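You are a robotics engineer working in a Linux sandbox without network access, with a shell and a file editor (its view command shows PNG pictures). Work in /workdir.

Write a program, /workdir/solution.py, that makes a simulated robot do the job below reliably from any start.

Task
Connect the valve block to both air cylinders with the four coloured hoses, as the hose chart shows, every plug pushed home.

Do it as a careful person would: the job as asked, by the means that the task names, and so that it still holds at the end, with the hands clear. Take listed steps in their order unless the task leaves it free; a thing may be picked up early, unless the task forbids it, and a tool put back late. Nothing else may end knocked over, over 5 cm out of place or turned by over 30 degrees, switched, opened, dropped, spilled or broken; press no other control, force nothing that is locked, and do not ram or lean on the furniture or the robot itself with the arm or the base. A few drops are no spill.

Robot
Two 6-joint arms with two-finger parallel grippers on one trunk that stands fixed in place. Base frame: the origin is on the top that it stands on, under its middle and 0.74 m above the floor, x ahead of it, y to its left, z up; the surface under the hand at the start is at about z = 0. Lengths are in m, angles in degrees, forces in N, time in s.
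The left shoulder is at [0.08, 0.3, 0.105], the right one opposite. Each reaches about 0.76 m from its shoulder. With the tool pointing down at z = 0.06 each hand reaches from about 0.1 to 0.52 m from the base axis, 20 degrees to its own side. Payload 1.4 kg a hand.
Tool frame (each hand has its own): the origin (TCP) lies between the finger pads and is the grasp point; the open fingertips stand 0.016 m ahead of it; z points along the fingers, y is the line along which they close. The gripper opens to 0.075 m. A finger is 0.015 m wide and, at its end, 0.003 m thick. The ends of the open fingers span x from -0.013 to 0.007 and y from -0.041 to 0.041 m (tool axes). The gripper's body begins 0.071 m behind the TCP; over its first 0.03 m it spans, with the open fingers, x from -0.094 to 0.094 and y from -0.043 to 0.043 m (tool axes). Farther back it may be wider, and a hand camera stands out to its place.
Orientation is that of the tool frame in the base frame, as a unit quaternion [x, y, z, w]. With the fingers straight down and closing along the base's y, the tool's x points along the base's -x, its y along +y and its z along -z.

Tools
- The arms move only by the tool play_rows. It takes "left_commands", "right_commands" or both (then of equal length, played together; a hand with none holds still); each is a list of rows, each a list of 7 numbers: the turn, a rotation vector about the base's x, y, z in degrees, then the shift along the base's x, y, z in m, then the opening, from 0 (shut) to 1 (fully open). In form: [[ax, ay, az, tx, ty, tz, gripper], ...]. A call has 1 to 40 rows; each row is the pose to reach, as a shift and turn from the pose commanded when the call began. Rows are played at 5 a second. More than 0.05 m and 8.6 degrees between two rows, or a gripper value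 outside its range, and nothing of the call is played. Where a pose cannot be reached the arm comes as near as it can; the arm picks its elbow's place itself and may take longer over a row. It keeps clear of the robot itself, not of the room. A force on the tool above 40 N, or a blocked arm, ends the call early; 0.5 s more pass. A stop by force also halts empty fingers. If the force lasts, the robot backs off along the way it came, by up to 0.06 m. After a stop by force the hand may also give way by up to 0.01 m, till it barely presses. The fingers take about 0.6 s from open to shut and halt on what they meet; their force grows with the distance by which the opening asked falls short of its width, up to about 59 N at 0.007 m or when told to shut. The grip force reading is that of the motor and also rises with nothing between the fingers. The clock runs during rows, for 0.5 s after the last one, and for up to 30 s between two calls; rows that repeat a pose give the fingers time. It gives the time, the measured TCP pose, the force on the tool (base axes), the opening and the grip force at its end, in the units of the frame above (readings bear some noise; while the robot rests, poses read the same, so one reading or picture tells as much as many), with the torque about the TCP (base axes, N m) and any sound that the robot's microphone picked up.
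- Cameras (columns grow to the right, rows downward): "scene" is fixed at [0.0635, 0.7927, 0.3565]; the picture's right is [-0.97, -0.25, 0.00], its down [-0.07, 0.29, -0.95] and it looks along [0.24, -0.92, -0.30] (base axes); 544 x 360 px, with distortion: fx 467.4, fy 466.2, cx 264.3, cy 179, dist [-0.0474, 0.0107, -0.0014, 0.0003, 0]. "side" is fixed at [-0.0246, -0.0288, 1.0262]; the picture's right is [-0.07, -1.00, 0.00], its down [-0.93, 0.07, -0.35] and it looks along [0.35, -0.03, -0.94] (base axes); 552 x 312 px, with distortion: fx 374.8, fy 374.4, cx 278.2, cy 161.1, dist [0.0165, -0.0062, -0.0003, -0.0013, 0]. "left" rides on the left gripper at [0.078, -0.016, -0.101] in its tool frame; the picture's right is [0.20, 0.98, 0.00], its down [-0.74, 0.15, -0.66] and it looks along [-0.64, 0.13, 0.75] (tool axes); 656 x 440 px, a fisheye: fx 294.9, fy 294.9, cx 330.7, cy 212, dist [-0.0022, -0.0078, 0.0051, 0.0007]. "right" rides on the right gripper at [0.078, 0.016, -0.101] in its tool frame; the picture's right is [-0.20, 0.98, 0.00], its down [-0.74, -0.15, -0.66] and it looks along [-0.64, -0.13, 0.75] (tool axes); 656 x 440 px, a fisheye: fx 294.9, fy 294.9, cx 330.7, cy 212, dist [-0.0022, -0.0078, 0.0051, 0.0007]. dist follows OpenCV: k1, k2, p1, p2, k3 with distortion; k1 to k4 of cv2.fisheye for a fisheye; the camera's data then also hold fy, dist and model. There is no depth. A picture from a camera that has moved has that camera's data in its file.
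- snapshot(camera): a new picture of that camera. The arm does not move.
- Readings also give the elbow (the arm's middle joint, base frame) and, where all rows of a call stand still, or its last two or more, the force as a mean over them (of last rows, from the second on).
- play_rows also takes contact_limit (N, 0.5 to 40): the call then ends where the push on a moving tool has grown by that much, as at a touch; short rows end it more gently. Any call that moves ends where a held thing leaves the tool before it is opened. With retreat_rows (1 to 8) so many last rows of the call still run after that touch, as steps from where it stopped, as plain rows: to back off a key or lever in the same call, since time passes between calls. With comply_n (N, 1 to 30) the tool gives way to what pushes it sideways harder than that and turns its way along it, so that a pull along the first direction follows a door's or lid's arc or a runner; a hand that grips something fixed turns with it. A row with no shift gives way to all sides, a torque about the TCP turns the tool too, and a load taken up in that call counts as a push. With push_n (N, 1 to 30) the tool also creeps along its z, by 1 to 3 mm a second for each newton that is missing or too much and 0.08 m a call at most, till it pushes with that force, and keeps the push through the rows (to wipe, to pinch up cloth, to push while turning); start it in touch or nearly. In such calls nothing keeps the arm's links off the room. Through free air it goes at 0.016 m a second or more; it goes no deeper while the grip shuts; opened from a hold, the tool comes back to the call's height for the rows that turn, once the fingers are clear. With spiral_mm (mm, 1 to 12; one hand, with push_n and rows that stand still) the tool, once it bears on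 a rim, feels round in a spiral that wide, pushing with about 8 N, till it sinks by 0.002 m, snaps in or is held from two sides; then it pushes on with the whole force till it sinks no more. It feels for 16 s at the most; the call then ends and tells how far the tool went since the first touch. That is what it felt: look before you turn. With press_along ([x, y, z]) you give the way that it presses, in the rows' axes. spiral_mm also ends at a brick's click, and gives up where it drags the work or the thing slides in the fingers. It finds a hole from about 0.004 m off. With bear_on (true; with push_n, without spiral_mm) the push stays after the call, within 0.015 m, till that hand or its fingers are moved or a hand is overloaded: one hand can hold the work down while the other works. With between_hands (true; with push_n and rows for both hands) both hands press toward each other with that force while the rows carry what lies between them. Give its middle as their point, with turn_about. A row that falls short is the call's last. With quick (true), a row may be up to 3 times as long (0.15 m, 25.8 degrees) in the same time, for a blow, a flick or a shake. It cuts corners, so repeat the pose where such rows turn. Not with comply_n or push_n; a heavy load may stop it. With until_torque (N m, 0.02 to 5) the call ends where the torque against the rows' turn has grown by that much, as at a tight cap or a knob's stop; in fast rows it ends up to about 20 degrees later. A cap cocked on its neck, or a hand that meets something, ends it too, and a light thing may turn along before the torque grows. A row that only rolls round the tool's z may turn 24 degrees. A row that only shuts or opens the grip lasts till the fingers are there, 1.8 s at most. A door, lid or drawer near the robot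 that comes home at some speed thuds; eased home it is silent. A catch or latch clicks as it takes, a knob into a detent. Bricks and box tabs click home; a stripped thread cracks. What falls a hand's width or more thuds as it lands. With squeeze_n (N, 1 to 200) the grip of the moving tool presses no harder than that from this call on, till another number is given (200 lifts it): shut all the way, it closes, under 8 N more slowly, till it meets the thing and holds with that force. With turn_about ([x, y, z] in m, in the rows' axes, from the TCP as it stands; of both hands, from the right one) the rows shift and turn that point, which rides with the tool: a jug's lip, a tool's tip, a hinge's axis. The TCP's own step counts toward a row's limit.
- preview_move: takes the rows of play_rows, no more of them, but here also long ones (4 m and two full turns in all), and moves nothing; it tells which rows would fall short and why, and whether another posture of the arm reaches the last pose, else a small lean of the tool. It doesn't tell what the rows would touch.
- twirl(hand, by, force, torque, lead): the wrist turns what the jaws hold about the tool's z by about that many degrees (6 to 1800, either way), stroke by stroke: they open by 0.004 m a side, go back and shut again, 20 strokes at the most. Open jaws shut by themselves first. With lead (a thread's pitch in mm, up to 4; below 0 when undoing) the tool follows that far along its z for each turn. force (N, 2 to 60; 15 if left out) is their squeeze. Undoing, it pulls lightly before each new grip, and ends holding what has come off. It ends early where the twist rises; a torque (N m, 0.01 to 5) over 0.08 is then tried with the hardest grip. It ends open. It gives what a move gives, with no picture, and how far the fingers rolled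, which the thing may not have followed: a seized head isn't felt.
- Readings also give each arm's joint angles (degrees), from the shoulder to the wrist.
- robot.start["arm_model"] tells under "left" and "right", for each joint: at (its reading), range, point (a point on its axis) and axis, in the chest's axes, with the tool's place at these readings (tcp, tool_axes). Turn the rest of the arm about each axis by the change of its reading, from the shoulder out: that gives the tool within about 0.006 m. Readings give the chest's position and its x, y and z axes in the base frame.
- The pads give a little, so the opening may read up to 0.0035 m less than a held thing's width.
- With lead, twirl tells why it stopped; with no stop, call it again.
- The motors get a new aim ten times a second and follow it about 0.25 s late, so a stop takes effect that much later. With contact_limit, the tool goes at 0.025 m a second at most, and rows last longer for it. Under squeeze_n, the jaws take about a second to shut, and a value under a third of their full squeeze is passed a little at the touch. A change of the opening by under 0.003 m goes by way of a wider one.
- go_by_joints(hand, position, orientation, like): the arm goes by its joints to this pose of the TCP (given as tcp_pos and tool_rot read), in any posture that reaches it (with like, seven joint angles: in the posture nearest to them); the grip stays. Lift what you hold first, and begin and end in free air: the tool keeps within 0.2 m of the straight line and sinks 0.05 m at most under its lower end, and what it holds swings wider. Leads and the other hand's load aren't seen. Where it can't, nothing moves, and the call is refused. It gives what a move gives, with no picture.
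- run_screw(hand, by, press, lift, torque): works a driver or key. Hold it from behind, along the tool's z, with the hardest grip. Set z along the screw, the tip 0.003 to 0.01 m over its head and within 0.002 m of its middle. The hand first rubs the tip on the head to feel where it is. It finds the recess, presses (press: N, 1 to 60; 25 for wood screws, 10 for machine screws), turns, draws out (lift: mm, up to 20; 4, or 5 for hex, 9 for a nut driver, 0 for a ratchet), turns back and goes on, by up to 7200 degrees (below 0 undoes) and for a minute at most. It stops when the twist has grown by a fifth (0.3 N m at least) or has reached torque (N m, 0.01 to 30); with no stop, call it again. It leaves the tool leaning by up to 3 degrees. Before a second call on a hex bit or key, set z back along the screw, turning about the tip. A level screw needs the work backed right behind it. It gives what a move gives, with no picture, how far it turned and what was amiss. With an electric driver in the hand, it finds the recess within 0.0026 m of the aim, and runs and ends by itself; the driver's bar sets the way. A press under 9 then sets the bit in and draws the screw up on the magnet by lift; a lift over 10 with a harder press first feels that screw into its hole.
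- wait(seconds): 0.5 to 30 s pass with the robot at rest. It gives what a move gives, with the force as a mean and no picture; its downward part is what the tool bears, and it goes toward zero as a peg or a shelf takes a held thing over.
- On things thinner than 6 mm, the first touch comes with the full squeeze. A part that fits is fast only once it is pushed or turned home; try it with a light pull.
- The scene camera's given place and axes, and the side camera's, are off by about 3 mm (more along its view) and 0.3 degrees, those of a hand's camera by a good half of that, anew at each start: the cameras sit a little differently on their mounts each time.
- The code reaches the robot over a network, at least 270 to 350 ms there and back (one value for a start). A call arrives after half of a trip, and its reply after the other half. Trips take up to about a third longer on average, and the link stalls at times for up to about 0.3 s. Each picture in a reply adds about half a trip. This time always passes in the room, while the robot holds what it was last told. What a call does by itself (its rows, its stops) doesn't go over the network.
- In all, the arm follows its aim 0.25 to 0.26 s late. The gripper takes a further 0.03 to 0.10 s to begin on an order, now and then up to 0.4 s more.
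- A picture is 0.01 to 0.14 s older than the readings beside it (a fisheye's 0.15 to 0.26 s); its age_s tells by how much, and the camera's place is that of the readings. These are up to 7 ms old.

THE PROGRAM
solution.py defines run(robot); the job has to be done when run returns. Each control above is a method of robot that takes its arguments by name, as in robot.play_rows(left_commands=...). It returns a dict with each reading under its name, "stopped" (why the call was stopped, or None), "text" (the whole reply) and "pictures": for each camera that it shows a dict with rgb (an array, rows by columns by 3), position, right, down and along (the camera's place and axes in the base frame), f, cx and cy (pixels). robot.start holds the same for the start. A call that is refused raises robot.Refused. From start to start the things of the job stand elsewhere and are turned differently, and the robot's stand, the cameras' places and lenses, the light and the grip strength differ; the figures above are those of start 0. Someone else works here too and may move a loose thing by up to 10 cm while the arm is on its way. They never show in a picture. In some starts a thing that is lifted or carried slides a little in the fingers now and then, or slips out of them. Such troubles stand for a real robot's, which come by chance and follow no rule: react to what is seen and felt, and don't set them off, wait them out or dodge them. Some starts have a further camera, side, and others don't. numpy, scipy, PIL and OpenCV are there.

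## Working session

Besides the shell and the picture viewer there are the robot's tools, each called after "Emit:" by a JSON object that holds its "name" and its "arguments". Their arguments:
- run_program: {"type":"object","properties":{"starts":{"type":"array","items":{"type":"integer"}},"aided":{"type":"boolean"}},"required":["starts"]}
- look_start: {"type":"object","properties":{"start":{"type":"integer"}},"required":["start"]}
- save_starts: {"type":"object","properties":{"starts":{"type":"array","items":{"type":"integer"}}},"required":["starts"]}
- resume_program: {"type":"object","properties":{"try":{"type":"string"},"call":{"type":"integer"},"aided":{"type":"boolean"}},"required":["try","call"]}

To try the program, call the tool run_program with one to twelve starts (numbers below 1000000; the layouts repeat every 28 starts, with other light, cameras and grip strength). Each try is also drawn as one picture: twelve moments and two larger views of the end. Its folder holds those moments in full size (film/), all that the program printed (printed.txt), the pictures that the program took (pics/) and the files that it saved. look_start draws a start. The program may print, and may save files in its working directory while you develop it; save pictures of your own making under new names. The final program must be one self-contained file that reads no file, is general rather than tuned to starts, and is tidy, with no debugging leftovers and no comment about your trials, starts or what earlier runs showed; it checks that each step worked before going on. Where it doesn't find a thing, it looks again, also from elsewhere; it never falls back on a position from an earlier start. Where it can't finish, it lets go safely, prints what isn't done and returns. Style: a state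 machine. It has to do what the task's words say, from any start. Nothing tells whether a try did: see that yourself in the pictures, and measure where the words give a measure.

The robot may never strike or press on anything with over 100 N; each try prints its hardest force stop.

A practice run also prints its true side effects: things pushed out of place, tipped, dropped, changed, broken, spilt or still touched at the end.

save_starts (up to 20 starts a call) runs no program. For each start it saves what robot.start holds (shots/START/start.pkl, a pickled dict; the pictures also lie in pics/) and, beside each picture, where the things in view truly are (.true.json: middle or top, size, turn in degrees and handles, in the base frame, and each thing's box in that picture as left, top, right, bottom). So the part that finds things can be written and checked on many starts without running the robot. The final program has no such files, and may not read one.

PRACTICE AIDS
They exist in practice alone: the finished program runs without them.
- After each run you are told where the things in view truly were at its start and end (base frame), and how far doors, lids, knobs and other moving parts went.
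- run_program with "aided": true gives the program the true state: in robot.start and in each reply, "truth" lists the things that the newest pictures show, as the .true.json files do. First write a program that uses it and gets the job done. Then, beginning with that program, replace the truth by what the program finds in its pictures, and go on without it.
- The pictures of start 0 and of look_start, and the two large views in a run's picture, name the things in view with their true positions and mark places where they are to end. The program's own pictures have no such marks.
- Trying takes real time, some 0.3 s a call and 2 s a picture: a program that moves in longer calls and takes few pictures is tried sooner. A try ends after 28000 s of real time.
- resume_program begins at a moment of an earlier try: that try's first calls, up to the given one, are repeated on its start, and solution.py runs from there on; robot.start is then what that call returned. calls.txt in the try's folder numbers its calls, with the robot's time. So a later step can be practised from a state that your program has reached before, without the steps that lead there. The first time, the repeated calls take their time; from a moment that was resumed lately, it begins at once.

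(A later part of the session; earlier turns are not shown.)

```bash
cd /workdir; cat src/c_plate.py src/d_plug.py
```

```text
# ---------------------------------------------------------------- the test plate

def port_mouth(port):
    return np.array([0.0, PORT_Y[port], PORT_Z])


def in_port(port, depth):
    """The pose of a plug whose tip is this deep in a port."""
    return Pose(np.eye(3), port_mouth(port) + X * (depth - TIP_END))


class Plate:
    """Edge model of the plate: dark end caps and solenoids, white labels and port bores."""

    def __init__(self):
        self.edges, self.boxes = [], []
        for port, y in PORT_Y.items():
            for angle in np.arange(12) * 30 * DEG:
                out = Y * np.cos(angle) + Z * np.sin(angle)
                self.add_edge(port_mouth(port) + out * BORE_RADIUS, np.cross(X, out), out, -X, port=port)
            if port.isalpha():
                self.add_dark_box([FACE_X, y - 0.0122, FOOT_Z], [BACK_X, y + 0.0122, TOP_Z], (8, 5, 10))
                self.add_label(np.array([FACE_X, y, 0.05605]), Y * 0.0083, Z * 0.0077)
                self.boxes.append(([0.001, y - 0.009, PORT_Z - 0.009], [FACE_X, y + 0.009, PORT_Z + 0.009]))
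        for low, high in ((0.0066, 0.066), (-0.066, -0.0066)):
            self.add_dark_box([0.0285, low, TOP_Z], [0.0518, high, 0.0823], (4, 12, 4))
        for left, right in ("AB", "CD"):
            self.boxes.append(([0.014, PORT_Y[right], 0.012], [0.05, PORT_Y[left], 0.06]))
        self.boxes.append(([FACE_X, -0.074, FOOT_Z], [BACK_X, 0.074, TOP_Z]))
        self.point, self.along, self.bright, self.face, self.other_face, self.port = (
            np.array(column) for column in zip(*self.edges))
        self.outline = self.other_face.any(1)
        self.low, self.high = (np.array(corners) for corners in zip(*self.boxes))

    def add_edge(self, point, along, bright, face, other_face=(0, 0, 0), port=""):
        self.edges.append((point, along, bright, face, other_face, port))

    def add_label(self, middle, half_width, half_height):
        for out, along in ((half_width, half_height), (half_height, half_width)):
            for sign in (-1, 1):
                for share in (-0.6, -0.2, 0.2, 0.6):
                    self.add_edge(middle + sign * out + share * along, unit(along), -sign * unit(out), -X)

    def add_dark_box(self, low, high, counts):
        self.boxes.append((low, high))
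        middle, half = np.add(low, high) / 2, np.subtract(high, low) / 2
        for a, count in enumerate(counts):
            along, first, second = np.roll(np.eye(3), -a, 0)
            for face in (first, -first):
                for other in (second, -second):
                    for share in np.linspace(-1, 1, count + 2)[1:-1]:
                        self.add_edge(middle + half * (face + other + share * along),
                                      along, face + other, face, other)

    def covers(self, points, eye):
        """Whether a part of the plate lies between each point and the eye."""
        way = (eye - points)[:, None] + 1e-9
        a, b = (self.low + 6e-4 - points[:, None]) / way, (self.high - 6e-4 - points[:, None]) / way
        enter, leave = np.minimum(a, b).max(2), np.maximum(a, b).min(2)
        return ((leave > enter) & (leave > 0)).any(1)

    def visible(self, view, camera, taken=()):
        """Indices, pixels and dark-to-bright normals of the edges that face this camera."""
        to_eye = unit(camera.p - self.point)
        first, second = (to_eye * self.face).sum(1), (to_eye * self.other_face).sum(1)
        outline = (first * second < 0) & (np.abs(first) > 0.03) & (np.abs(second) > 0.03)
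        index = np.flatnonzero(np.where(self.outline, outline, first > 0.25) & ~np.isin(self.port, list(taken)))
        index = index[~self.covers(self.point[index], camera.p)]
        return index, *view.edges(self.point[index], self.along[index], self.bright[index], camera)

    def refine(self, view, camera, prior, prior_info, taken):
        fit = CameraFit(camera)
        for reach in (8, 5, 3, 2, 2):
            index, pixels, normals = self.visible(view, fit.camera, taken)
            free = view.is_free(pixels)
            if free.sum() < 30:
                return CameraFit(camera)
            fit = fit_camera(view, fit.camera, self.point[index[free]], pixels[free], normals[free], prior, prior_info, reach)
        return fit

    def likely_turns(self, view, camera, span, count=3):
        """The camera, turned by up to span, in the ways that best lay the model on the picture."""
        index, pixels, normals = self.visible(view, camera)
        inside = np.flatnonzero((np.abs(pixels - view.centre) < view.size / 2 + 20).all(1))[::2]
        if len(inside) < 10:
            return []
        J = view.camera_slopes(self.point[index[inside]], camera)[:, :, :3] @ camera.R
        fine, coarse = (np.linspace(-span, span, 2 * int(span / (step * DEG)) + 3) for step in (0.6, 1.4))
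        turns = np.stack(np.meshgrid(fine, fine, coarse), -1).reshape(-1, 3)
        found = sample(view.gradient(2.0) * view.free[..., None],
                       pixels[inside] + np.einsum("nkj,gj->gnk", J, turns))
        score = np.clip((found * normals[inside]).sum(-1), -0.03, 0.08).sum(1)
        cameras = []
        for _ in range(count):
            best = turns[score.argmax()]
            cameras.append(Pose(camera.R @ turn(best), camera.p))
            score[np.linalg.norm((turns - best) * [1, 1, 0.4], axis=1) < 1.5 * DEG] = -np.inf
        return cameras

    def locate(self, view, prior, covariance, taken=()):
        """The camera's pose near a prior one."""
        info = np.linalg.inv(covariance)
        fit = self.refine(view, prior, prior, info, taken)
        if fit.share > 0.8:
            return fit
        span = np.clip(2.5 * np.sqrt(np.diag(covariance)[:3].max()), 2.5 * DEG, 8 * DEG)
        others = [self.refine(view, camera, prior, info, taken) for camera in self.likely_turns(view, prior, span)]
        return max([fit] + others, key=lambda f: f.quality)

    def search(self, view, read_camera):
        """The camera's pose in the plate's frame, wherever the plate stands ahead of the robot."""
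        gradient = view.gradient(3.5) * view.free[..., None]
        grid = np.stack(np.meshgrid(np.arange(0.3, 0.64, 0.01), np.arange(-0.3, 0.3, 0.007), 0.0), -1).reshape(-1, 3)
        guesses = []
        for tilt in np.array([-4, 0, 4]) * DEG:
            camera = Pose(read_camera.R @ turn(X * tilt), read_camera.p)
            origins = camera.local(grid).astype(np.float32)
            for yaw in np.arange(-66, 67, 3) * DEG:
                middle = Pose(turn(Z * yaw), grid.mean(0)).inverse() @ camera
                index, _, normals = self.visible(view, middle)
                few = np.flatnonzero(self.outline[index])[::5]
                points = origins[:, None] + (self.point[index[few]] @ middle.R).astype(np.float32)
                score = np.clip((sample(gradient, view.pixel(points)) * normals[few]).sum(-1), -0.02, 0.05).sum(1)
                guesses.append((score.max(), Pose(turn(Z * yaw), grid[score.argmax()]).inverse() @ camera))
        covariance = np.diag([2 * DEG] * 3 + [0.03] * 3) ** 2
        best = CameraFit(None)
        for _, camera in sorted(guesses, key=lambda guess: -guess[0])[:12]:
            best = max(best, self.locate(view, camera, covariance), key=lambda f: f.quality)
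            if best.share > 0.85 and best.count > 120:
                break
        return best


# ---------------------------------------------------------------- plugs

def table_colour(view):
    """The colour that the bare table has, or would have, at each pixel."""
    small = cv2.resize(np.log(view.rgb + 6), None, fx=0.25, fy=0.25, interpolation=cv2.INTER_AREA)
    pixels = np.dstack(np.indices(small.shape[:2])[::-1]) * 4 + 1.5
    rays = view.ray(pixels) @ view.camera.R.T
    distance = view.camera.p[2] / np.maximum(-rays[..., 2], 1e-3)
    table = view.is_free(pixels) & (view.camera.p[0] + rays[..., 0] * distance < -0.003) & (distance < 0.8)
    usual = np.median(small[table] if table.sum() > 50 else small[view.is_free(pixels)], 0)
    grey = table & (np.ptp(small - usual, axis=-1) < 0.15)
    bare = grey
    for _ in range(3):
        weight = bare.astype(np.float32)
        colour = cv2.GaussianBlur(small * weight[..., None], (0, 0), 5) + 1e-3 * usual
        colour /= cv2.GaussianBlur(weight, (0, 0), 5)[..., None] + 1e-3
        bare = grey & ((small - colour).mean(-1) > -0.1)
    return np.exp(cv2.resize(colour, tuple(view.size.tolist())))


def colour_maps(ratio):
    """From colours as a ratio to grey: how much of each hose colour each one is, 0 to 1."""
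    level = ratio.mean(-1)
    tint = ratio / level[..., None] - 1
    strength = np.linalg.norm(tint, axis=-1) + 1e-6
    maps = {}
    for name, hue in HUES.items():
        along = tint @ unit(np.float32(hue))
        maps[name] = np.clip(along / np.linalg.norm(hue), 0, 1) * np.clip((along / strength - 0.8) / 0.1, 0, 1)
    maps["black"] = np.clip(-1.3 * np.log(level) - 0.2, 0, 1.3) * np.clip((0.27 - strength) / 0.1, 0, 1)
    return {name: values.astype(np.float32) for name, values in maps.items()}


def bridged(maps, colour):
    """A colour's map, filled in where a hose of another colour crosses in front."""
    others = np.max([maps[other] for other in COLOURS if other != colour], 0) > 0.3
    closed = cv2.morphologyEx(maps[colour], cv2.MORPH_CLOSE, disc(7))
    return np.where(cv2.dilate(np.uint8(others), disc(2)) > 0, closed, maps[colour])


def plug_pose(centre, yaw, pitch=0.0):
    """A plug's frame: the origin in the middle of its sleeve, x toward its tip."""
    return Pose(turn(Z * yaw) @ turn(-Y * pitch), centre)


def yaw_of(pose):
    return np.arctan2(pose.R[1, 0], pose.R[0, 0])


# Per point of a sleeve's outline: its place along the axis (-1 to 1) and its angle round it.
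OUTLINE = np.array([(t, a) for t in np.linspace(-0.8, 0.8, 7) for a in (0, 180)]
                   + [(1, a) for a in (35, 55, 75, 105, 125, 145)] + [(-1, a) for a in (25, 40, 140, 155)])


def sleeve_outline(centres, axes, eye):
    """For sleeves seen from the eye: points on their outlines, and the way out at each."""
    along, angle = OUTLINE[:, :1], OUTLINE[:, 1:] * DEG
    centres, axes = centres[..., None, :], axes[..., None, :]
    to_eye = unit(eye - centres)
    facing = (axes * to_eye).sum(-1, keepdims=True) + 1e-6
    side = unit(np.cross(axes, to_eye))
    bulge = -np.sign(along * facing) * unit(to_eye - facing * axes)
    points = centres + SLEEVE_HALF * along * axes + SLEEVE_RADIUS * (np.cos(angle) * side + np.sin(angle) * bulge)
    outward = np.cos(angle) * np.abs(facing) * side + np.sin(angle) * along * unit(axes - facing * to_eye)
    return points, unit(outward)


class Plug:
    """A plug as one view shows it: put on the table, along the line of sight from the eye."""

    def __init__(self, colour, pose, score=1.0, eye=None, covered=False):
        self.colour, self.pose, self.score, self.eye, self.covered = colour, pose, score, eye, covered
        self.place, self.yaw = pose.p, yaw_of(pose)
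        self.sharpness = 0.0

    def distance(self, other):
        return np.linalg.norm(self.place - other.place)

    def resembles(self, other):
        return self.colour == other.colour and self.distance(other) < 0.03 and abs(wrap(self.yaw - other.yaw)) < 25 * DEG

    def raised(self, other):
        """This plug at the height that a second view of it gives: it may rest on other hoses."""
        way, other_way = ((plug.eye - plug.place) / (plug.eye - plug.place)[2] for plug in (self, other))
        across = self.pose.R[:, 1]
        rise = (other.place - self.place) @ across / ((way - other_way) @ across + 1e-9) - 0.002
        if not 0.007 < rise < 0.045:
            return self
        return Plug(self.colour, self.pose.shifted(way * rise), self.score, self.eye, self.covered)


class Table:
    """What one view shows of the plugs and hoses on the table."""

    STEP = 0.002
    GRID = np.stack(np.meshgrid(np.arange(-0.45, 0.0, STEP), np.arange(-0.55, 0.55, STEP), SLEEVE_RADIUS,
                                indexing="ij"), -1)[:, :, 0].astype(np.float32)

    def __init__(self, view, seated):
        self.view = view
        self.plain = colour_maps((view.rgb + 6) / table_colour(view))
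        self.maps = {**self.plain, **{colour: bridged(self.plain, colour) for colour in HUES}}
        in_ports = np.zeros(view.free.shape, np.uint8)
        corners = np.array([[x, y, z] for x in (-0.032, 0.002) for y in (-0.009, 0.009) for z in (-0.009, 0.009)])
        for port in seated:
            view.fill_hull(in_ports, port_mouth(port) + corners, view.camera)
        self.open = view.free * (1 - in_ports)

    def amount(self, colour, points):
        """How much of the colour shows at each point, and whether the point is in view."""
        pixels = self.view.project(points)
        seen = sample(self.open, pixels) > 0.5
        return sample(self.maps[colour], pixels) * seen, seen

    def sleeve_score(self, colour, centres, axes):
        """How well sleeves at these places are filled with the colour, stand out by it and have metal at their ends."""
        points, outward = sleeve_outline(centres, axes, self.view.camera.p)
        inside, seen = self.amount(colour, points - 0.002 * outward)
        outside, seen_outside = self.amount(colour, points + 0.002 * outward)
        core = self.amount(colour, points - 0.0055 * outward)[0]
        contrast = np.where(seen & seen_outside, np.minimum(inside - outside, 0.55), -0.2) / 0.55
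        ends = np.array([[0.0165, 0.019, 0.0215], [-0.0165, -0.019, -0.0215]])[..., None]
        metal = self.amount(colour, centres[:, None, None] + ends * axes[:, None, None] + 0.002 * Z)[0].min(-1)
        return contrast.mean(-1) * np.minimum(core / 0.65, 1).mean(-1) ** 2 * (1 - 0.5 * np.clip(metal - 0.35, 0, 1)).prod(-1)

    def hose_score(self, colour, centres, axes):
        """How surely hoses leave these sleeves at their rear ends."""
        back, aside = np.meshgrid(np.linspace(0.026, 0.048, 6), np.linspace(-0.12, 0.12, 5), indexing="ij")
        way = aside[..., None] * np.cross(Z, axes)[..., None, None, :] - axes[..., None, None, :]
        amount, seen = self.amount(colour, centres[..., None, None, :] + back[..., None] * way - 0.001 * Z)
        return np.where(seen.mean(-1) > 0.7, np.minimum(amount.max(-1) / 0.7, 1), 0.5).mean(-1)

    def fit(self, colour, pose):
        view, prior = self.view, pose
        info = np.diag(np.r_[2 * DEG, 2 * DEG, 4 * DEG, 0.002, 0.002, 0.0007] ** -2.0)
        for reach in (0.002, 0.0015):
            points, outward = sleeve_outline(pose.p, pose.R[:, 0], view.camera.p)
            slopes = view.slopes(points, view.camera)
            out = np.einsum("nkj,nj->nk", slopes, outward)
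            reach = max(1.5, reach * np.linalg.norm(out, axis=1).mean())
            offsets = np.linspace(-reach, reach, 25)
            line = view.project(points)[:, None] + offsets[:, None] * unit(out)[:, None]
            strength = sample(self.maps[colour], line - unit(out)[:, None]) \
                - sample(self.maps[colour], line + unit(out)[:, None])
            offset, weight = best_edges(strength * (sample(self.open, line) > 0.5), offsets, 0.1)
            along = np.einsum("nk,nkj->nj", unit(out), slopes)
            J = np.c_[np.cross(points - pose.p, along), along]
            pose = pose.moved(robust_step(J, offset, weight, info, pose.step_from(prior), reach, 0.8)[0])
        return plug_pose(np.r_[pose.p[:2], SLEEVE_RADIUS], yaw_of(pose))

    def sharpness(self, points):
        """How well each point is seen: 0 if hidden or too far off, else more the nearer it is."""
        to_eye = self.view.camera.p - points
        distance = np.linalg.norm(to_eye, axis=-1)
        seen = (sample(self.open, self.view.project(points)) > 0.5) & (to_eye[..., 2] > 0.42 * distance)
        return (seen * np.maximum(0.46 - distance, 0)).astype(np.float32)

    def sleeve_colour(self, colour, held):
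        """How much of the colour shows on the rear half of a sleeve whose pose is in the camera's frame."""
        return sample(self.maps[colour], self.view.pixel(held.apply(np.outer(np.linspace(-0.004, 0.004, 5), X)))).mean()

    def depth_in_port(self, colour, port):
        """How deep a plug of this colour sits in a port, by its sleeve's front rim, or None if there is none."""
        step, mouth = 0.0002, port_mouth(port)
        up = unit((self.view.camera.p - mouth) * [0, 1, 1])
        ring = np.array([turn(X * angle * DEG) @ up for angle in (-36, -18, 0, 18, 36)]) * SLEEVE_RADIUS
        xs = np.arange(-0.04, 0.006, step)
        amount = sample(self.maps[colour], self.view.project(mouth + ring + xs[:, None, None] * X)).mean(1)
        rims = range(110, len(xs) - 12)
        k = max(rims, key=lambda k: amount[k - 12:k].mean() - amount[k:k + 12].mean() + 0.3 * amount[k - 110:k].mean())
        self.stats = amount[k - 110:k].mean(), amount[k - 12:k].mean() - amount[k:k + 12].mean()
        return xs[k] + HOME_DEPTH if amount[k - 110:k].mean() > 0.45 else None

    @cached_property
    def plugs(self):
        pixels, seen = self.view.project(self.GRID), self.sharpness(self.GRID) > 0
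        found = []
        for colour in COLOURS:
            flat = sample(self.maps[colour], pixels) * seen
            thick = cv2.GaussianBlur(flat, (0, 0), 2.2)
            peaks = (thick > 0.5) & (thick >= cv2.dilate(thick, disc(3))) & (cv2.blur(flat, (27, 27)) < 0.45)
            plugs = [self.plug_at(colour, centre) for centre in self.GRID[peaks][np.argsort(-thick[peaks])[:30]]]
            for plug in sorted(filter(None, plugs), key=lambda p: -p.score):
                if all(plug.distance(p) > 0.013 for p in found if p.colour == colour):
                    found.append(plug)
        return found

    def plug_at(self, colour, centre):
        yaw = 0.0
        for turns, reach, count in ((np.arange(30) * 12, 0.015, 11), (np.linspace(-9, 9, 7), 0.003, 7)):
            yaws, ahead, aside = (each.ravel() for each in np.meshgrid(
                yaw + turns * DEG, np.linspace(-reach, reach, count), np.linspace(-0.18, 0.18, 3) * reach))
            axes = np.c_[np.cos(yaws), np.sin(yaws), 0 * yaws]
            centres = centre + ahead[:, None] * axes + aside[:, None] * np.cross(Z, axes)
            scores = self.sleeve_score(colour, centres, axes) * (2 + self.hose_score(colour, centres, axes)) / 3
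            centre, yaw, score = centres[scores.argmax()], yaws[scores.argmax()], scores.max()
            if score < 0.25:
                return None
        if score < 0.35:
            return None
        pose = self.fit(colour, plug_pose(centre, yaw))
        return Plug(colour, pose, score, self.view.camera.p, self.is_covered(colour, pose))

    def hose_bits(self, colour):
        """Straight bits of a hose, each given as a plug that would lie in its place."""
        places = self.GRID[::2, ::2].reshape(-1, 3) - 0.004 * Z
        places = places[(self.amount(colour, places)[0] > 0.6) & (self.sharpness(places) > 0.1)]
        if not len(places):
            return []
        yaws = np.arange(-90, 90, 10) * DEG
        patch = np.array([[[x, y, 0] for x in np.linspace(-0.018, 0.018, 9)] for y in (0, -0.006, 0.006)])
        patches = np.array([patch @ turn(Z * yaw).T for yaw in yaws])
        amounts = self.amount(colour, places[:, None, None, None] + patches)[0].mean(-1)
        scores, bits = amounts[..., 0] - amounts[..., 1:].sum(-1), []
        for k in np.argsort(-scores.max(1)):
            bit = Plug(colour, plug_pose(places[k] + 0.004 * Z, yaws[scores[k].argmax()]), scores[k].max(),
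                       self.view.camera.p)
            if bit.score > 0.5 and all(bit.distance(other) > 0.012 for other in bits):
                bits.append(bit)
        return bits

    def is_covered(self, colour, pose):
        """Whether another hose lies over a sleeve."""
        points = pose.apply([[x, y, 0] for x in np.linspace(-0.011, 0.011, 12) for y in np.linspace(-0.0045, 0.0045, 5)])
        others = [sample(self.plain[other], self.view.project(points)) for other in COLOURS if other != colour]
        return (np.max(others, 0) > 0.5).mean() > 0.08


class PlugModel:
    """Edge model of a plug seen from close behind. Its pose is in the camera's frame."""

    # The colour channels in which each sleeve is darkest.
    DARKEST = {"red": (0, 0.5, 0.5), "yellow": (0, 0, 1), "blue": (1, 0, 0), "black": (0.45, 0.45, 0.1)}
    # Arcs of the sleeve's two rims, the nut and the hose: x, radius, angles, 1 if bright outside.
    ARCS = ((-0.0143, 0.0068, (-40, -27, -15, 195, 207, 220), 1),
            (0.0147, 0.0071, range(42, 140, 12), 1),
            (-0.0143, 0.0051, range(30, 151, 24), -1),
            (-0.02, 0.002, range(10, 171, 40), 1))

    def __init__(self, colour, view, pose):
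        self.mix, self.view, self.prior = self.DARKEST[colour], view, pose
        self.visible = (1 - view.fingers).astype(np.float32)

    def outline(self, pose):
        """Points on the plug's edges, with the way along each edge and toward its bright side."""
        axis = pose.R[:, 0]
        side = unit(np.cross(pose.p, axis))
        near = np.cross(side, axis)
        edges = [(x * axis + sign * 0.0072 * side, axis, sign * side)
                 for x in (-0.0125, -0.0105, -0.0085) for sign in (-1, 1)]
        for x, radius, angles, bright in self.ARCS:
            for angle in np.radians(angles):
                out = np.cos(angle) * side + np.sin(angle) * near
                edges.append((x * axis + radius * out, np.cross(axis, out), bright * out))
        points, along, bright = (np.array(column) for column in zip(*edges))
        return points + pose.p, along, bright

    def likely_poses(self, depths):
        """The ways in which the plug may have slid and pitched that best suit the picture."""
        prior, across = self.prior, self.prior.R[:, 1]
        points, along, bright = self.outline(prior)
        normals = self.view.edges(points, along, bright, IDENTITY)[1]
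        gradient = self.view.gradient(1.2, self.mix) * self.visible[..., None]
        up, guesses = unit(np.cross(across, prior.p)), []
        shifts = np.array([rise * up + depth * np.cross(up, across)
                           for rise in np.linspace(-0.009, 0.009, 31) for depth in depths])
        for pitch in np.arange(-24, 25, 3) * DEG:
            turned = (points - prior.p) @ turn(across * pitch).T + prior.p
            found = sample(gradient, self.view.pixel(turned + shifts[:, None]))
            score = np.clip((found * normals).sum(-1), -0.04, 0.08).sum(1)
            guesses.append((score.max(), prior.moved(np.r_[across * pitch, shifts[score.argmax()]])))
        return [pose for _, pose in sorted(guesses, key=lambda guess: -guess[0])[:3]]

    def refine(self, pose, info):
        for reach in (4, 3, 2):
            points, along, bright = self.outline(pose)
            pixels, normals = self.view.edges(points, along, bright, IDENTITY)
            offset, weight = seek_edges(self.view.gradient(0.7, self.mix), pixels, normals, reach, 0.025)
            seen = sample(self.visible, pixels) > 0.5
            shift = np.einsum("nk,nkj->nj", normals, self.view.slopes(points, IDENTITY))
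            J = np.c_[np.cross(points - pose.p, shift), shift]
            step, _, residual = robust_step(J, offset, weight * seen, info, pose.step_from(self.prior), reach, 1.0)
            pose = pose.moved(step)
        return (weight * (np.abs(residual) < 1))[seen].sum() / max(seen.sum(), 24), pose

    def fit(self, turns, shifts, depths=(0.0,)):
        """The share of edges found, and the pose; turns and shifts are its spread in its own axes."""
        axes = np.kron(np.eye(2), self.prior.R)
        info = axes @ np.diag(np.r_[np.radians(turns), shifts] ** -2.0) @ axes.T
        return max((self.refine(pose, info) for pose in [self.prior] + self.likely_poses(depths)), key=lambda fit: fit[0])


# ---------------------------------------------------------------- the hose chart

def chart_readings(colours, step):
    """The colours of any eight lines, grouped as the ports are, that a scan across the chart crosses."""
    runs, place = [], 0.0
    for colour, run in groupby(colours):
        width = step * len(list(run))
        if colour and 0.004 < width < 0.02:
            runs.append((place + width / 2, colour))
        place += width
    for k in range(len(runs) - 7):
        places, found = zip(*runs[k:k + 8])
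        gaps = np.diff(places)
        if sorted(found[2:6]) == sorted(found[:2] + found[6:]) == sorted(COLOURS) \
                and gaps[2:5].max() < min(1.5 * gaps[2:5].min(), gaps[[0, 1, 5, 6]].min()):
            yield found


def read_hose_chart(view):
    """The two ports of each colour, if legible. The chart draws the ports in the plate's order, a line from each."""
    paper = cv2.GaussianBlur(cv2.morphologyEx(view.rgb, cv2.MORPH_CLOSE, disc(9)), (0, 0), 4)
    maps = colour_maps((view.rgb + 6) / (paper + 6))
    maps["black"] *= 0.4
    inks = np.dstack([np.full_like(view.free, 0.2)] + [maps[colour] * view.free for colour in COLOURS])
    step, names, votes = 0.001, np.array(["", *COLOURS]), Counter()
    aside, up = np.meshgrid(np.arange(0.35, -0.35, -step), np.arange(0.05, 0.24, 0.002))
    for slope in np.linspace(-0.1, 0.1, 7):
        pixels = view.project(np.dstack([np.full_like(up, CHART_X), aside, up + slope * aside]))
        for scan in names[sample(inks, pixels).argmax(-1)].tolist():
            votes.update(chart_readings(scan, step))
    for found, count in votes.most_common(1):
        if count >= 5 and count > 0.9 * sum(votes.values()):
            return {colour: [port for port, ink in zip(PORT_Y, found) if ink == colour] for colour in COLOURS}
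    return {}
```

```bash
cd /workdir; cat src/e_arm.py src/f_plan.py
```

```text
# ---------------------------------------------------------------- arms

class Calibration:
    """Kalman filter over the plate's place and the errors of each arm's joints and hand."""

    PARTS = ("offset", "slack", "sag", "play", "hand")
    PLAY = np.array([0.08, 0.1, 0.12, 0.25, 0.2, 0.2]) * DEG

    def __init__(self):
        mean, spread = np.zeros((2, len(self.PARTS), 6))
        mean[1:3] = np.radians([[-0.08, 0, 0, 0, 0, 0], [0, -2, -1, -1.5, 0, 0]])
        spread[:3] = np.radians([[0.8, 0.6, 0.5, 3, 3, 3], [0.08] + [0.12] * 5, [0, 1.3, 1.5, 4, 4, 0]])
        spread[3:] = self.PLAY, [0.2 * DEG] * 3 + [0.001] * 3
        self.state = np.r_[np.zeros(4), mean.ravel(), mean.ravel()]
        self.covariance = np.diag(np.r_[0.04, 0.04, 0.003, 6 * DEG, spread.ravel(), spread.ravel()] ** 2)

    def part(self, side, name):
        first = 4 + 6 * (len(self.PARTS) * SIDES.index(side) + self.PARTS.index(name))
        return slice(first, first + 6)

    def plate(self, state=None):
        state = self.state if state is None else state
        return Pose(turn(Z * state[3]), state[:3])

    def place_plate(self, pose):
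        self.state[:4] = *pose.p[:2], 0.0, np.arctan2(pose.R[1, 0], pose.R[0, 0])

    def joint_error(self, arm, q, state=None):
        state = self.state if state is None else state
        offset, slack, sag, play = (state[self.part(arm.side, name)] for name in self.PARTS[:4])
        return offset + slack * arm.way + sag * arm.chain.torques(q, Z, -0.12 * Z) + play

    def hand(self, arm, state=None):
        state = self.state if state is None else state
        return IDENTITY.moved(state[self.part(arm.side, "hand")])

    def tool(self, arm, q, state=None):
        true_q = q + self.joint_error(arm, q, state)
        return self.plate(state).inverse() @ arm.chain.forward(true_q)[0] @ self.hand(arm, state)

    def predict(self, arm):
        """The camera's pose, its slopes against the state, and its covariance."""
        camera = arm.tool @ arm.mount
        G = np.zeros((6, len(self.state)))
        for k in np.r_[:4, self.part(arm.side, "offset").start:self.part(arm.side, "hand").stop]:
            state = self.state.copy()
            state[k] += 1e-5
            G[:, k] = (self.tool(arm, arm.q, state) @ arm.mount).step_from(camera) / 1e-5
        noise = np.diag([0.05 * DEG] * 3 + [0.0002] * 3) ** 2
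        return camera, G, G @ self.covariance @ G.T + noise

    def correct(self, arm, fit):
        before = self.state.copy()
        for _ in range(2):
            camera, G, covariance = self.predict(arm)
            gain = self.covariance @ G.T @ np.linalg.inv(covariance)
            self.state = before + gain @ (fit.camera.step_from(camera) + G @ (self.state - before))
        self.covariance -= gain @ (covariance - np.linalg.inv(fit.info)) @ gain.T

    def loosen(self, side, travel):
        """The play that the last picture showed fades as the joints move on."""
        play = self.part(side, "play")
        keep = np.ones(len(self.state))
        keep[play] = np.exp(-np.abs(travel) / (12 * DEG))
        self.state *= keep
        self.covariance *= np.outer(keep, keep)
        self.covariance[play, play] += np.diag((1 - keep[play] ** 2) * self.PLAY ** 2)


class Friction:
    """Per joint, the lead of the command over the joint: bias + band * way of the last motion."""

    MOST_ERROR = 1.3 * DEG

    def __init__(self):
        self.state = np.c_[np.zeros(6), [0.25, 0.75, 0.7, 0.7, 0.6, 0.4]] * DEG
        self.covariance = np.tile(np.diag([0.3 * DEG, 0.3 * DEG]) ** 2, (6, 1, 1))

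    def lead(self, way):
        return self.state[:, 0] + self.state[:, 1] * way

    def learn(self, lead, way, moved):
        if np.abs(lead - self.lead(way)).max() > self.MOST_ERROR:
            return
        self.covariance += np.diag([0.05 * DEG, 0.02 * DEG]) ** 2
        for j in np.flatnonzero(moved & (np.abs(way) > 0.99)):
            h = np.array([1.0, way[j]])
            gain = self.covariance[j] @ h / (h @ self.covariance[j] @ h + (0.06 * DEG) ** 2)
            self.state[j] += gain * (lead[j] - h @ self.state[j])
            self.covariance[j] -= np.outer(gain, h @ self.covariance[j])


class OutOfReach(Exception):
    """The arm can't get to a pose."""


def eased(count):
    """Shares of a way, one a row, that start and end slowly."""
    shares = np.arange(1, count + 1) / count
    return shares ** 2 * (3 - 2 * shares)


class Arm:
    def __init__(self, robot, side, calibration):
        self.robot, self.side, self.calibration = robot, side, calibration
        self.chain = Chain(robot.start, side)
        self.q, self.stopped, self.snapped = self.chain.home, False, False
        self.read(robot.start)
        picture = robot.start["pictures"][side]
        self.mount = measured_mount(View(picture, self.read_tool.inverse() @ camera_pose(picture), self.opening))
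        self.command, self.adrift = self.read_tool, False
        self.aim = self.opening
        self.way = np.zeros(6)
        self.friction = Friction()

    def read(self, reply):
        turned = Rotation.from_quat(reply[self.side + "_tool_rot"]).as_matrix()
        self.read_tool = Pose(turned, reply[self.side + "_tcp_pos"])
        seed = np.radians(reply[self.side + "_joint angles"])[self.chain.used]
        q = self.chain.solve(self.read_tool, seed)
        self.q = seed if q is None else q
        self.opening = reply[self.side + "_gripper_width"]
        self.force = np.array(reply[self.side + "_ft_force"])
        self.snapped |= "snap" in reply.get("text", "")
        self.reply = reply

    @property
    def tool(self):
        return self.calibration.tool(self, self.q)

    def joints(self, tool, seed=None):
        """The joint readings that put the tool at this pose of the plate's frame, or None."""
        goal = self.calibration.plate() @ tool @ self.calibration.hand(self).inverse()
        q = self.chain.solve(goal, self.q if seed is None else seed)
        if q is None:
            return None
        return q - self.calibration.joint_error(self, q - self.calibration.joint_error(self, q))

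    def clearance(self, q):
        """By how much the fingers and the camera keep their distance from the robot's own feet."""
        points = self.chain.forward(q)[0].apply([[0, 0, 0], [0.094, 0, -0.085]])
        if points[1, 2] > 0.2:
            return np.inf
        return (np.linalg.norm(points[:, None, :2] - FEET, axis=-1).min(1) - [0.15, 0.085]).min()

    def reaches(self, *tools, spare=0):
        """Whether the arm gets to these poses; plans ask for room to spare."""
        solutions = (self.joints(tool, self.chain.home) for tool in tools)
        return all(self.chain.margin(q) > (4 + 4 * spare) * DEG and self.clearance(q) > 0.006 + 0.007 * spare
                   for q in solutions)

    def line(self, goal, speed, start=None, seed=None):
        """Joint readings, one a row, that ease the tool along a straight line at this top speed."""
        start = start or self.tool
        step = goal.step_from(start)
        length = max(np.linalg.norm(step[3:]), 0.2 * np.linalg.norm(step[:3]))
        count = int(np.ceil(1.5 * length / (0.2 * speed))) + 1
        path, q = [], self.q if seed is None else seed
        for share in eased(count):
            q = self.joints(start.moved(step * share), q)
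            if self.chain.margin(q) < 2 * DEG:
                raise OutOfReach
            path.append(q)
        return path

    def play(self, path, opening=None, push=None, rest=1, free=True, **options):
        """Takes the joints through these readings, leading each one by its friction."""
        if opening is not None:
            self.aim = opening
        before, last, poses = self.q, self.q, [self.command]
        for k, q in enumerate(path):
            self.way = np.clip(self.way + (q - last) / (0.03 * DEG), -1, 1)
            commanded = q + self.friction.lead(self.way) + (0 if push is None else push[k])
            commanded = np.clip(commanded, *(self.chain.range + [DEG, -DEG]).T)
            step = self.chain.forward(commanded)[0].step_from(poses[-1])
            count = 1 + int(max(np.linalg.norm(step[:3]) / (8.4 * DEG), np.linalg.norm(step[3:]) / 0.049))
            poses += [poses[-1].moved(step * (n + 1) / count) for n in range(count)]
            last = q
        poses = poses[1:] + poses[-1:] * rest
        while poses:
            part, poses = poses[:40], poses[40:]
            steps = [pose.step_from(self.command) for pose in part]
            rows = [[*np.degrees(s[:3]).tolist(), *s[3:].tolist(), min(1.0, self.aim / FULL_OPENING)] for s in steps]
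            self.read(self.robot.play_rows(**{self.side + "_commands": rows}, **options))
            self.command = part[-1]
            self.stopped = bool(self.reply["stopped"]) or "out of reach" in self.reply["text"]
            if self.stopped:
                self.command, self.adrift = self.read_tool, True
                break
        self.calibration.loosen(self.side, self.q - before)
        if path and free and not self.adrift:
            self.friction.learn(commanded - self.q, self.way, np.abs(self.q - before) > 0.08 * DEG)

    def swing(self, goal, opening=None):
        """Goes to these joint readings in an arch through free air.

        A stop leaves the commanded pose known only roughly; where a free swing ends tells it again.
        """
        if self.chain.margin(goal) < 2 * DEG:
            raise OutOfReach
        distance = np.linalg.norm(self.chain.forward(goal)[0].p - self.read_tool.p)
        count = int(max(distance, 0.25 * np.abs(goal - self.q).max()) / 0.016) + 3
        arch = -np.eye(6)[1] * min(0.4 * distance, 5 * DEG)
        self.play([self.q + (goal - self.q) * s + arch * 4 * s * (1 - s) for s in eased(count)], opening)
        if self.stopped:
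            raise OutOfReach
        if self.adrift or np.abs(self.q - goal).max() > Friction.MOST_ERROR:
            self.command, self.adrift = self.chain.forward(self.q + self.friction.lead(self.way))[0], False

    def swing_to(self, tool, opening):
        self.swing(self.joints(tool, self.chain.home), opening)

    def rise(self, z):
        """Takes the hand straight up to this height, or else by the shoulder alone."""
        if self.tool.p[2] > z - 0.01:
            return
        try:
            self.move(self.tool.shifted(-X * 0.005).at_height(z), free=False)
        except OutOfReach:
            step = np.eye(6)[1] * (z - self.tool.p[2]) / self.chain.forward(self.q)[1][5, 1]
            self.play([self.q + step * share for share in eased(8)], free=False)

    def route(self, goals, speed):
        path, start = [], self.tool
        for goal in goals:
            path += self.line(goal, speed, start, path[-1] if path else None)
            start = goal
        return path

    def move(self, *goals, speed=0.1, **options):
        self.play(self.route(goals, speed), **options)

    def settle(self, goal, tolerance, tries=3):
        """Steps toward a near pose until the tool is there to within a tolerance for each axis."""
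        for _ in range(tries):
            if (np.abs(self.tool.p - goal.p) < tolerance).all():
                break
            self.move(goal, speed=0.03)

    def press(self, tools, point, forces, **options):
        """Aims at poses while the soft joints are wound up to exert forces at a point, one of each a row."""
        path, to_base = [self.joints(tool) for tool in tools], self.calibration.plate().R
        if any(q is None for q in path):
            raise OutOfReach
        leads = [self.chain.torques(q, to_base @ force, point) / STIFFNESS for q, force in zip(path, forces)]
        self.play(path, push=leads, free=False, comply_n=30, **options)

    def grip(self, opening):
        self.play([], opening, rest=4)

    def snapshot(self):
        picture = self.robot.snapshot(camera=self.side)["pictures"][self.side]
        return View(picture, self.mount, self.opening)


# ---------------------------------------------------------------- planning

class Survey:
    """What is known of the table: the loose plugs, where hoses lie and where something tall stands."""

    GRID = Table.GRID
    TALL_Z = 0.055

    def __init__(self, calibration):
        self.calibration = calibration
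        self.plugs, self.tables = [], []
        self.sharpness = np.zeros(self.GRID.shape[:2], np.float32)
        self.hoses = {colour: np.full_like(self.sharpness, 0.1) for colour in COLOURS}
        self.tall, self.tall_seen = np.ones_like(self.sharpness), np.zeros_like(self.sharpness)

    def value(self, grid_map, points):
        return sample(grid_map, ((points[..., :2] - self.GRID[0, 0, :2]) / Table.STEP)[..., ::-1])

    def age(self, moved_colour):
        """After a hose has been handled, newer pictures overrule all that is known."""
        self.plugs = [plug for plug in self.plugs if plug.colour != moved_colour]
        self.tables = []
        self.sharpness *= 0.01
        for plug in self.plugs:
            plug.sharpness *= 0.01

    def forget(self, plug):
        self.plugs = [other for other in self.plugs if other is not plug]

    def add(self, table):
        low, high = self.GRID * [1, 1, 0] + Z * 0.004, self.GRID * [1, 1, 0] + Z * self.TALL_Z
        sharpness = table.sharpness(low)
        better = sharpness > self.sharpness
        self.sharpness[better] = sharpness[better]
        for colour in COLOURS:
            self.hoses[colour][better] = table.amount(colour, low[better])[0]
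        amount, seen = table.amount("yellow", high)
        bulky = cv2.morphologyEx(cv2.morphologyEx(np.uint8(amount > 0.3), cv2.MORPH_CLOSE, disc(1)),
                                 cv2.MORPH_OPEN, disc(5))
        self.tall[cv2.erode(np.uint8(seen), disc(6)) > bulky] = 0
        self.tall_seen[bulky > 0] = 1
        self.tables = self.tables[-11:] + [table]
        self.add_plugs(table)

    def add_plugs(self, table):
        outline = np.array([[x, y, 0] for x in (-0.025, 0, 0.022) for y in (-0.012, 0.012)])
        self.plugs = [plug for plug in self.plugs
                      if table.sharpness(plug.pose.apply(outline)).min() < plug.sharpness + 0.02]
        earlier = list(self.plugs)
        for plug in table.plugs:
            plug.sharpness = float(table.sharpness(plug.pose.apply(outline)).mean())
            same = min((other for other in earlier if other.colour == plug.colour), key=plug.distance, default=None)
            if same is None or same.distance(plug) > 0.02:
                self.plugs.append(plug)
                continue
            earlier.remove(same)
            if same.sharpness * same.score < plug.sharpness * plug.score:
                self.plugs[self.plugs.index(same)] = plug

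    def near_tall(self, points, cells):
        return self.value(cv2.dilate(self.tall * self.tall_seen, disc(cells)), points) > 0.5

    def in_work_area(self, plug):
        """Whether a find is in front of the plate, and no part of the robot's feet or of a fixture nearby."""
        from_feet = np.linalg.norm(self.calibration.plate().apply(plug.place)[:2] - FEET, axis=1).min()
        return abs(plug.place[1]) < 0.42 and from_feet > 0.09 and not self.near_tall(plug.place, 3)

    def best_plugs(self, colour, count):
        """The surest loose plugs of a colour, from left to right."""
        plugs = [plug for plug in self.plugs if plug.colour == colour and self.in_work_area(plug)]
        return sorted(sorted(plugs, key=lambda plug: -plug.score)[:count], key=lambda plug: -plug.place[1])

    def hose_bits(self, colour, start=None):
        """Bits of a hose that two views show at one place on the table, and how far along it each is from a start."""
        seen = [bit for table in self.tables for bit in table.hose_bits(colour) if self.in_work_area(bit)]
        bits = []
        for bit in sorted(seen, key=lambda bit: -bit.score):
            agreeing = [other for other in seen if bit.resembles(other) and np.linalg.norm(other.eye - bit.eye) > 0.03
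                        and (np.abs(bit.pose.local(other.place)[:2]) < [0.012, 0.003]).all()]
            if agreeing and all(bit.distance(other) > 0.012 for other in bits):
                bits.append(bit)
        if start is None:
            return bits, np.zeros(len(bits))
        places = np.array([start] + [bit.place for bit in bits])
        tree = minimum_spanning_tree(np.linalg.norm(places - places[:, None], axis=-1))
        return bits, shortest_path(tree, directed=False, indices=0)[1:]

    def clutter(self, colour, points):
        """How much of other hoses lies at these points, along the last but one axis."""
        return self.value(np.max([self.hoses[other] for other in COLOURS if other != colour], 0), points).mean(-1)


def solid(corners):
    """Points all over a convex part."""
    return np.array([a + (b - a) * share for a, b in combinations(corners, 2) for share in np.linspace(0, 1, 6)])


def over(tool):
    """The pose from which the hand comes down to this one."""
    return tool.shifted(0.012 * tool.R[:, 0]).at_height(0.09)


@dataclass(frozen=True)
class Grasp:
    """How a plug is taken: the tool's lean, how far behind the sleeve's middle, and which way round.

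    A tug takes a bit of hose, away from its plugs.
    """
    lean: float
    back: float = 0.006
    reverse: bool = False
    tug: bool = False

    @property
    def on_hose(self):
        return self.tug or self.back > 2 * SLEEVE_HALF

    def tool(self, plug_pose):
        R = tool_turn(yaw_of(plug_pose) + np.pi * self.reverse, self.lean * DEG)
        place = plug_pose.apply(-X * self.back)
        return Pose(R, place - Z * (SLEEVE_RADIUS + R[2] @ FINGER[0]))


@dataclass
class Errand:
    """An arm takes a plug to a port, or, with no port, lays it down at a spot."""
    arm: Arm
    plug: Plug
    grasp: Grasp
    port: str = None
    spot: Pose = None
    tries: int = 0


class Planner:
    """Chooses the next errand. Hoses keep their U shape: the plugs of one never pass each other."""

    HANDS = {opening: np.vstack([solid(FINGER + Y * opening / 2) * [1, sign, 1] for sign in (-1, 1)]
                                + [solid(BODY), solid(CAMERA)]) for opening in (GRASP_OPENING, WIDE_OPENING)}
    FOOTPRINT = np.array([[x, y, 0] for x in np.linspace(-0.012, 0.012, 7) for y in np.linspace(-0.016, 0.016, 9)])
    PLUGGING_GRASPS = {Grasp(22): 0.0, Grasp(17): 0.1, Grasp(27): 0.1, Grasp(22, 0.01): 0.25, Grasp(32): 0.3}
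    SHIFTING_GRASPS = {**PLUGGING_GRASPS, Grasp(6): 0.3, Grasp(10, -0.008): 0.4,
                       Grasp(10, 0.042): 0.8, Grasp(20, 0.055): 0.9,
                       Grasp(8, 0.0, True): 0.8, Grasp(8, 0.045, True): 1.2}
    TUGGING_GRASPS = {Grasp(10, 0.0, tug=True): 0.0, Grasp(25, 0.0, tug=True): 0.2}
    NARROWEST, WIDEST = 0.045, 0.29
    MOST_CLEARINGS, MOST_TUGS = 4, 6

    def __init__(self, job):
        self.job, self.survey = job, job.survey
        self.failures, self.used_spots = [], []
        self.clearings, self.tugs = Counter(), Counter()
        self.current = None

    def collides(self, tool, taken, margin=0.0015, opening=GRASP_OPENING):
        """Whether the open hand would come down on the plate, the chart, a plugged-in plug or anything tall."""
        points, plate = tool.apply(self.HANDS[opening]), self.job.plate
        fronts = [[-0.045 if port in taken else 0.0, y - 0.008, 0.0] for port, y in PORT_Y.items()]
        backs = [[FACE_X, y + 0.008, PORT_Z + 0.008] for y in PORT_Y.values()]
        low, high = np.vstack([plate.low, fronts, [0.09, -1, 0]]), np.vstack([plate.high, backs, [1, 1, 1]])
        if ((points[:, None] > low - margin) & (points[:, None] < high + margin)).all(2).any():
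            return True
        return bool(self.survey.near_tall(points[(points[:, 2] < 0.078) & (points[:, 0] < 0)], 3 + int(1500 * margin)).any())

    def can_go(self, arm, tool, taken, spare=1):
        return not self.collides(tool, taken, 0.002 * spare) and arm.reaches(tool, over(tool), spare=spare)

    def grasp_cost(self, plug, grasp):
        """What speaks against a grasp: other hoses and plugs under the fingers, and earlier failures."""
        footprint = plug.pose.apply(self.FOOTPRINT - X * grasp.back)
        clutter = float(self.survey.clutter(plug.colour, footprint))
        for other in self.job.loose_plugs(plug.colour):
            if other is not plug:
                clutter += (np.abs(other.pose.local(footprint)[:, :2]) < [0.022, SLEEVE_RADIUS]).all(1).mean()
        failed = [0.3 + 0.9 * (abs(errand.grasp.back - grasp.back) < 0.01) + 0.4 * (errand.grasp == grasp)
                  for errand in self.failures if errand.plug.colour == plug.colour and errand.plug.distance(plug) < 0.025]
        return 4 * clutter + 2 * (plug.covered and not grasp.on_hose) + sum(failed)

    def takings(self, plug, grasps):
        """The arms and grasps that can take a plug, with their costs, the best first."""
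        found = []
        for grasp in grasps:
            cost = grasps[grasp] + self.grasp_cost(plug, grasp)
            for arm in self.job.arms.values():
                if self.can_go(arm, grasp.tool(plug.pose), self.job.plugged):
                    stretch = np.linalg.norm(arm.joints(grasp.tool(plug.pose), arm.chain.home) - arm.chain.home)
                    found.append((cost + 0.1 * stretch + 0.05 * (arm is not self.job.arm), arm, grasp))
        return sorted(found, key=lambda taking: taking[0])

    def untidiness(self, places, port, partner):
        """The cost of bringing a plug to these places while its partner stays where it is."""
        if partner is None:
            return np.zeros(places.shape[:-1])
        place, partner_port = partner
        aside = (places[..., 1] - place[1]) * np.sign(PORT_Y[port] - PORT_Y[partner_port])
        apart = np.linalg.norm(places[..., :2] - place[:2], axis=-1)
        return 40 * np.maximum(self.NARROWEST - aside, 0) + 25 * np.maximum(apart - self.WIDEST, 0)

    def in_loop(self, places, port, colour):
        """Whether a plug bound for this port would be trapped at these places by a hose that gets plugged in.

        If the port is inside the loop, only the part of the loop that hangs in the air is a hindrance.
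        """
        ys = [PORT_Y[each] for each in self.job.chart[colour]]
        middle, half = np.mean(ys), np.ptp(ys) / 2
        depth = 0.11 if abs(PORT_Y[port] - middle) < half else 0.25 - 0.85 * half
        return np.hypot(places[..., 0] / depth, (places[..., 1] - middle) / (half + 0.04)) < 1

    def in_the_way(self, colour, other_colour):
        """The jobs of another hose whose plugs would be hard to take once this hose is plugged in."""
        def blocked(plug):
            tool = Grasp(22).tool(plug.pose)
            return plug.place[0] > -0.1 and self.collides(tool, self.job.free_ports(colour)) and not self.collides(tool, [])

        if self.clearings[other_colour] >= self.MOST_CLEARINGS:
            return []
        return [(plug, port, partner) for plug, port, partner in self.jobs(other_colour)
                if self.in_loop(plug.place, port, colour) or blocked(plug)]

    def hindrance(self, colour, later_colour):
        """The cost of doing a hose before another one: plugs to be cleared away, and plugs to be passed over."""
        passed = [(plug.place[1] - other.place[1]) * (PORT_Y[port] - other.place[1]) < 0
                  for plug, port, _ in self.jobs(colour) for other in self.job.loose_plugs(later_colour)]
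        return len(self.in_the_way(colour, later_colour)) + 0.3 * sum(passed)

    def orders(self):
        """For each loose hose, the best order of hoses that begins with it, with its cost; the best first."""
        colours = [colour for colour in COLOURS if self.jobs(colour)]
        hindrances = {pair: self.hindrance(*pair) for pair in permutations(colours, 2)}
        best = [min((sum(hindrances[pair] for pair in combinations(order, 2)), order)
                    for order in permutations(colours) if order[0] == colour) for colour in colours]
        return sorted((cost + len(self.job.free_ports(order[0])) + (order[0] != self.current), order)
                      for cost, order in best)

    def plugging(self, plug, port):
        for cost, arm, grasp in self.takings(plug, self.PLUGGING_GRASPS):
            if self.can_go(arm, grasp.tool(in_port(port, HOME_DEPTH)), self.job.plugged):
                return cost, Errand(arm, plug, grasp, port)
        return np.inf, None

    def spots(self, plug, port, partner, earlier=()):
        """Free places for a plug with their costs, the best first.

        They are near to its port or, if other hoses are to be done earlier, just out of their way.
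        """
        places = np.stack(np.meshgrid(np.arange(-0.25, -0.105, 0.01), np.arange(-0.3, 0.301, 0.01), SLEEVE_RADIUS),
                          -1).reshape(-1, 3)
        moved, to_go = np.linalg.norm(places - plug.place, axis=1), np.abs(places[:, 1] - PORT_Y[port])
        cost = 6 * self.survey.clutter(plug.colour, places[:, None] + self.FOOTPRINT * [2.5, 1.4, 1])
        cost += self.untidiness(places, port, partner) + 2 * np.abs(places[:, 0] + 0.14) + 2 * (moved < 0.04)
        cost += 5 * moved + to_go if earlier else 8 * to_go
        for colour in earlier:
            cost += (3 if colour == earlier[0] else 1) * self.in_loop(places + X * 0.02, port, colour)
        for colour, place in self.used_spots:
            cost += 0.7 * (colour == plug.colour) * (np.linalg.norm(places - place, axis=1) < 0.04)
        for other in self.job.loose_plugs():
            if other is not plug:
                cost += 40 * np.maximum(0.05 - np.linalg.norm(places - other.place, axis=1), 0)
        return [(cost[k], places[k]) for k in np.argsort(cost)[:240:3]]

    def laying(self, arm, plug, grasp, spots):
        """The best of these spots at which this arm can lay the plug down, with its cost."""
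        for yaw in np.radians([0, 40, -40, 80, -80]) + plug.yaw * grasp.tug:
            for cost, place in spots:
                if self.can_go(arm, grasp.tool(plug_pose(place, yaw)), self.job.plugged):
                    return cost + abs(yaw), plug_pose(place, yaw)
        return np.inf, None

    def shifting(self, plug, port, partner, earlier=()):
        spots, best, arms = self.spots(plug, port, partner, earlier), (np.inf, None), []
        for cost, arm, grasp in self.takings(plug, self.SHIFTING_GRASPS):
            if arm not in arms:
                spot_cost, spot = self.laying(arm, plug, grasp, spots)
                best = min(best, (cost + spot_cost, Errand(arm, plug, grasp, spot=spot)), key=lambda o: o[0])
                arms += [arm] if spot else []
        return best

    def jobs(self, colour):
        """For each loose plug of a colour: its port, and the place and port of its partner."""
        plugs, ports = self.job.loose_plugs(colour), self.job.free_ports(colour)
        if len(plugs) == 2:
            return [(plugs[k], ports[k], (plugs[1 - k].place, ports[1 - k])) for k in range(2)]
        return [(plug, min(ports, key=lambda port: abs(PORT_Y[port] - plug.place[1])), None) for plug in plugs]

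    def options(self, order):
        """The errands that bring the first of these hoses on or clear its way, with their costs."""
        options = [self.shifting(*job, order[:k])
                   for k in range(1, len(order)) for job in self.in_the_way(order[0], order[k])]
        hindered = 3.5 * bool(options)
        for plug, port, partner in self.jobs(order[0]):
            cost, errand = self.plugging(plug, port)
            untidiness = float(self.untidiness(in_port(port, 0).p, port, partner))
            options.append((cost + untidiness + hindered, errand))
            if cost + untidiness > 1:
                shift_cost, shift = self.shifting(plug, port, partner)
                to_go = abs(plug.place[1] - PORT_Y[port])
                if shift and (cost > 1 or abs(shift.spot.p[1] - PORT_Y[port]) < to_go - 0.04):
                    options.append((shift_cost + 3.2 - 8 * to_go + hindered, shift))
        return options

    def tugging(self, colour):
        """The last resort for a plug that is hidden, caught or out of reach: its hose is drawn into the open."""
        ends = [port_mouth(port) for port in self.job.chart[colour] if port in self.job.plugged]
        bits, lengths = self.survey.hose_bits(colour, *ends)
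        choices = [(cost - 10 * length, bit, arm, grasp)
                   for bit, length in zip(bits, lengths) for cost, arm, grasp in self.takings(bit, self.TUGGING_GRASPS)]
        for _, bit, arm, grasp in sorted(choices, key=lambda choice: choice[0])[:5]:
            spot = self.laying(arm, bit, grasp, self.spots(bit, self.job.free_ports(colour)[0], None))[1]
            if spot:
                return Errand(arm, bit, grasp, spot=spot)
        return None

    def choose(self):
        """The cheapest errand, counting what it costs to do its hose before the others."""
        best_cost, best = np.inf, None
        for order_cost, order in self.orders():
            if order_cost + 1.5 < best_cost:
                cost, errand = min(self.options(order), key=lambda option: option[0])
                if order_cost + cost < best_cost:
                    best_cost, best, self.current = order_cost + cost, errand, order[0]
        if best and best.plug.colour != self.current:
            self.clearings[best.plug.colour] += 1
        for colour in filter(self.job.free_ports, COLOURS):
            if best is None and self.tugs[colour] < self.MOST_TUGS:
                self.tugs[colour] += 1
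                best = self.tugging(colour)
        return best
```

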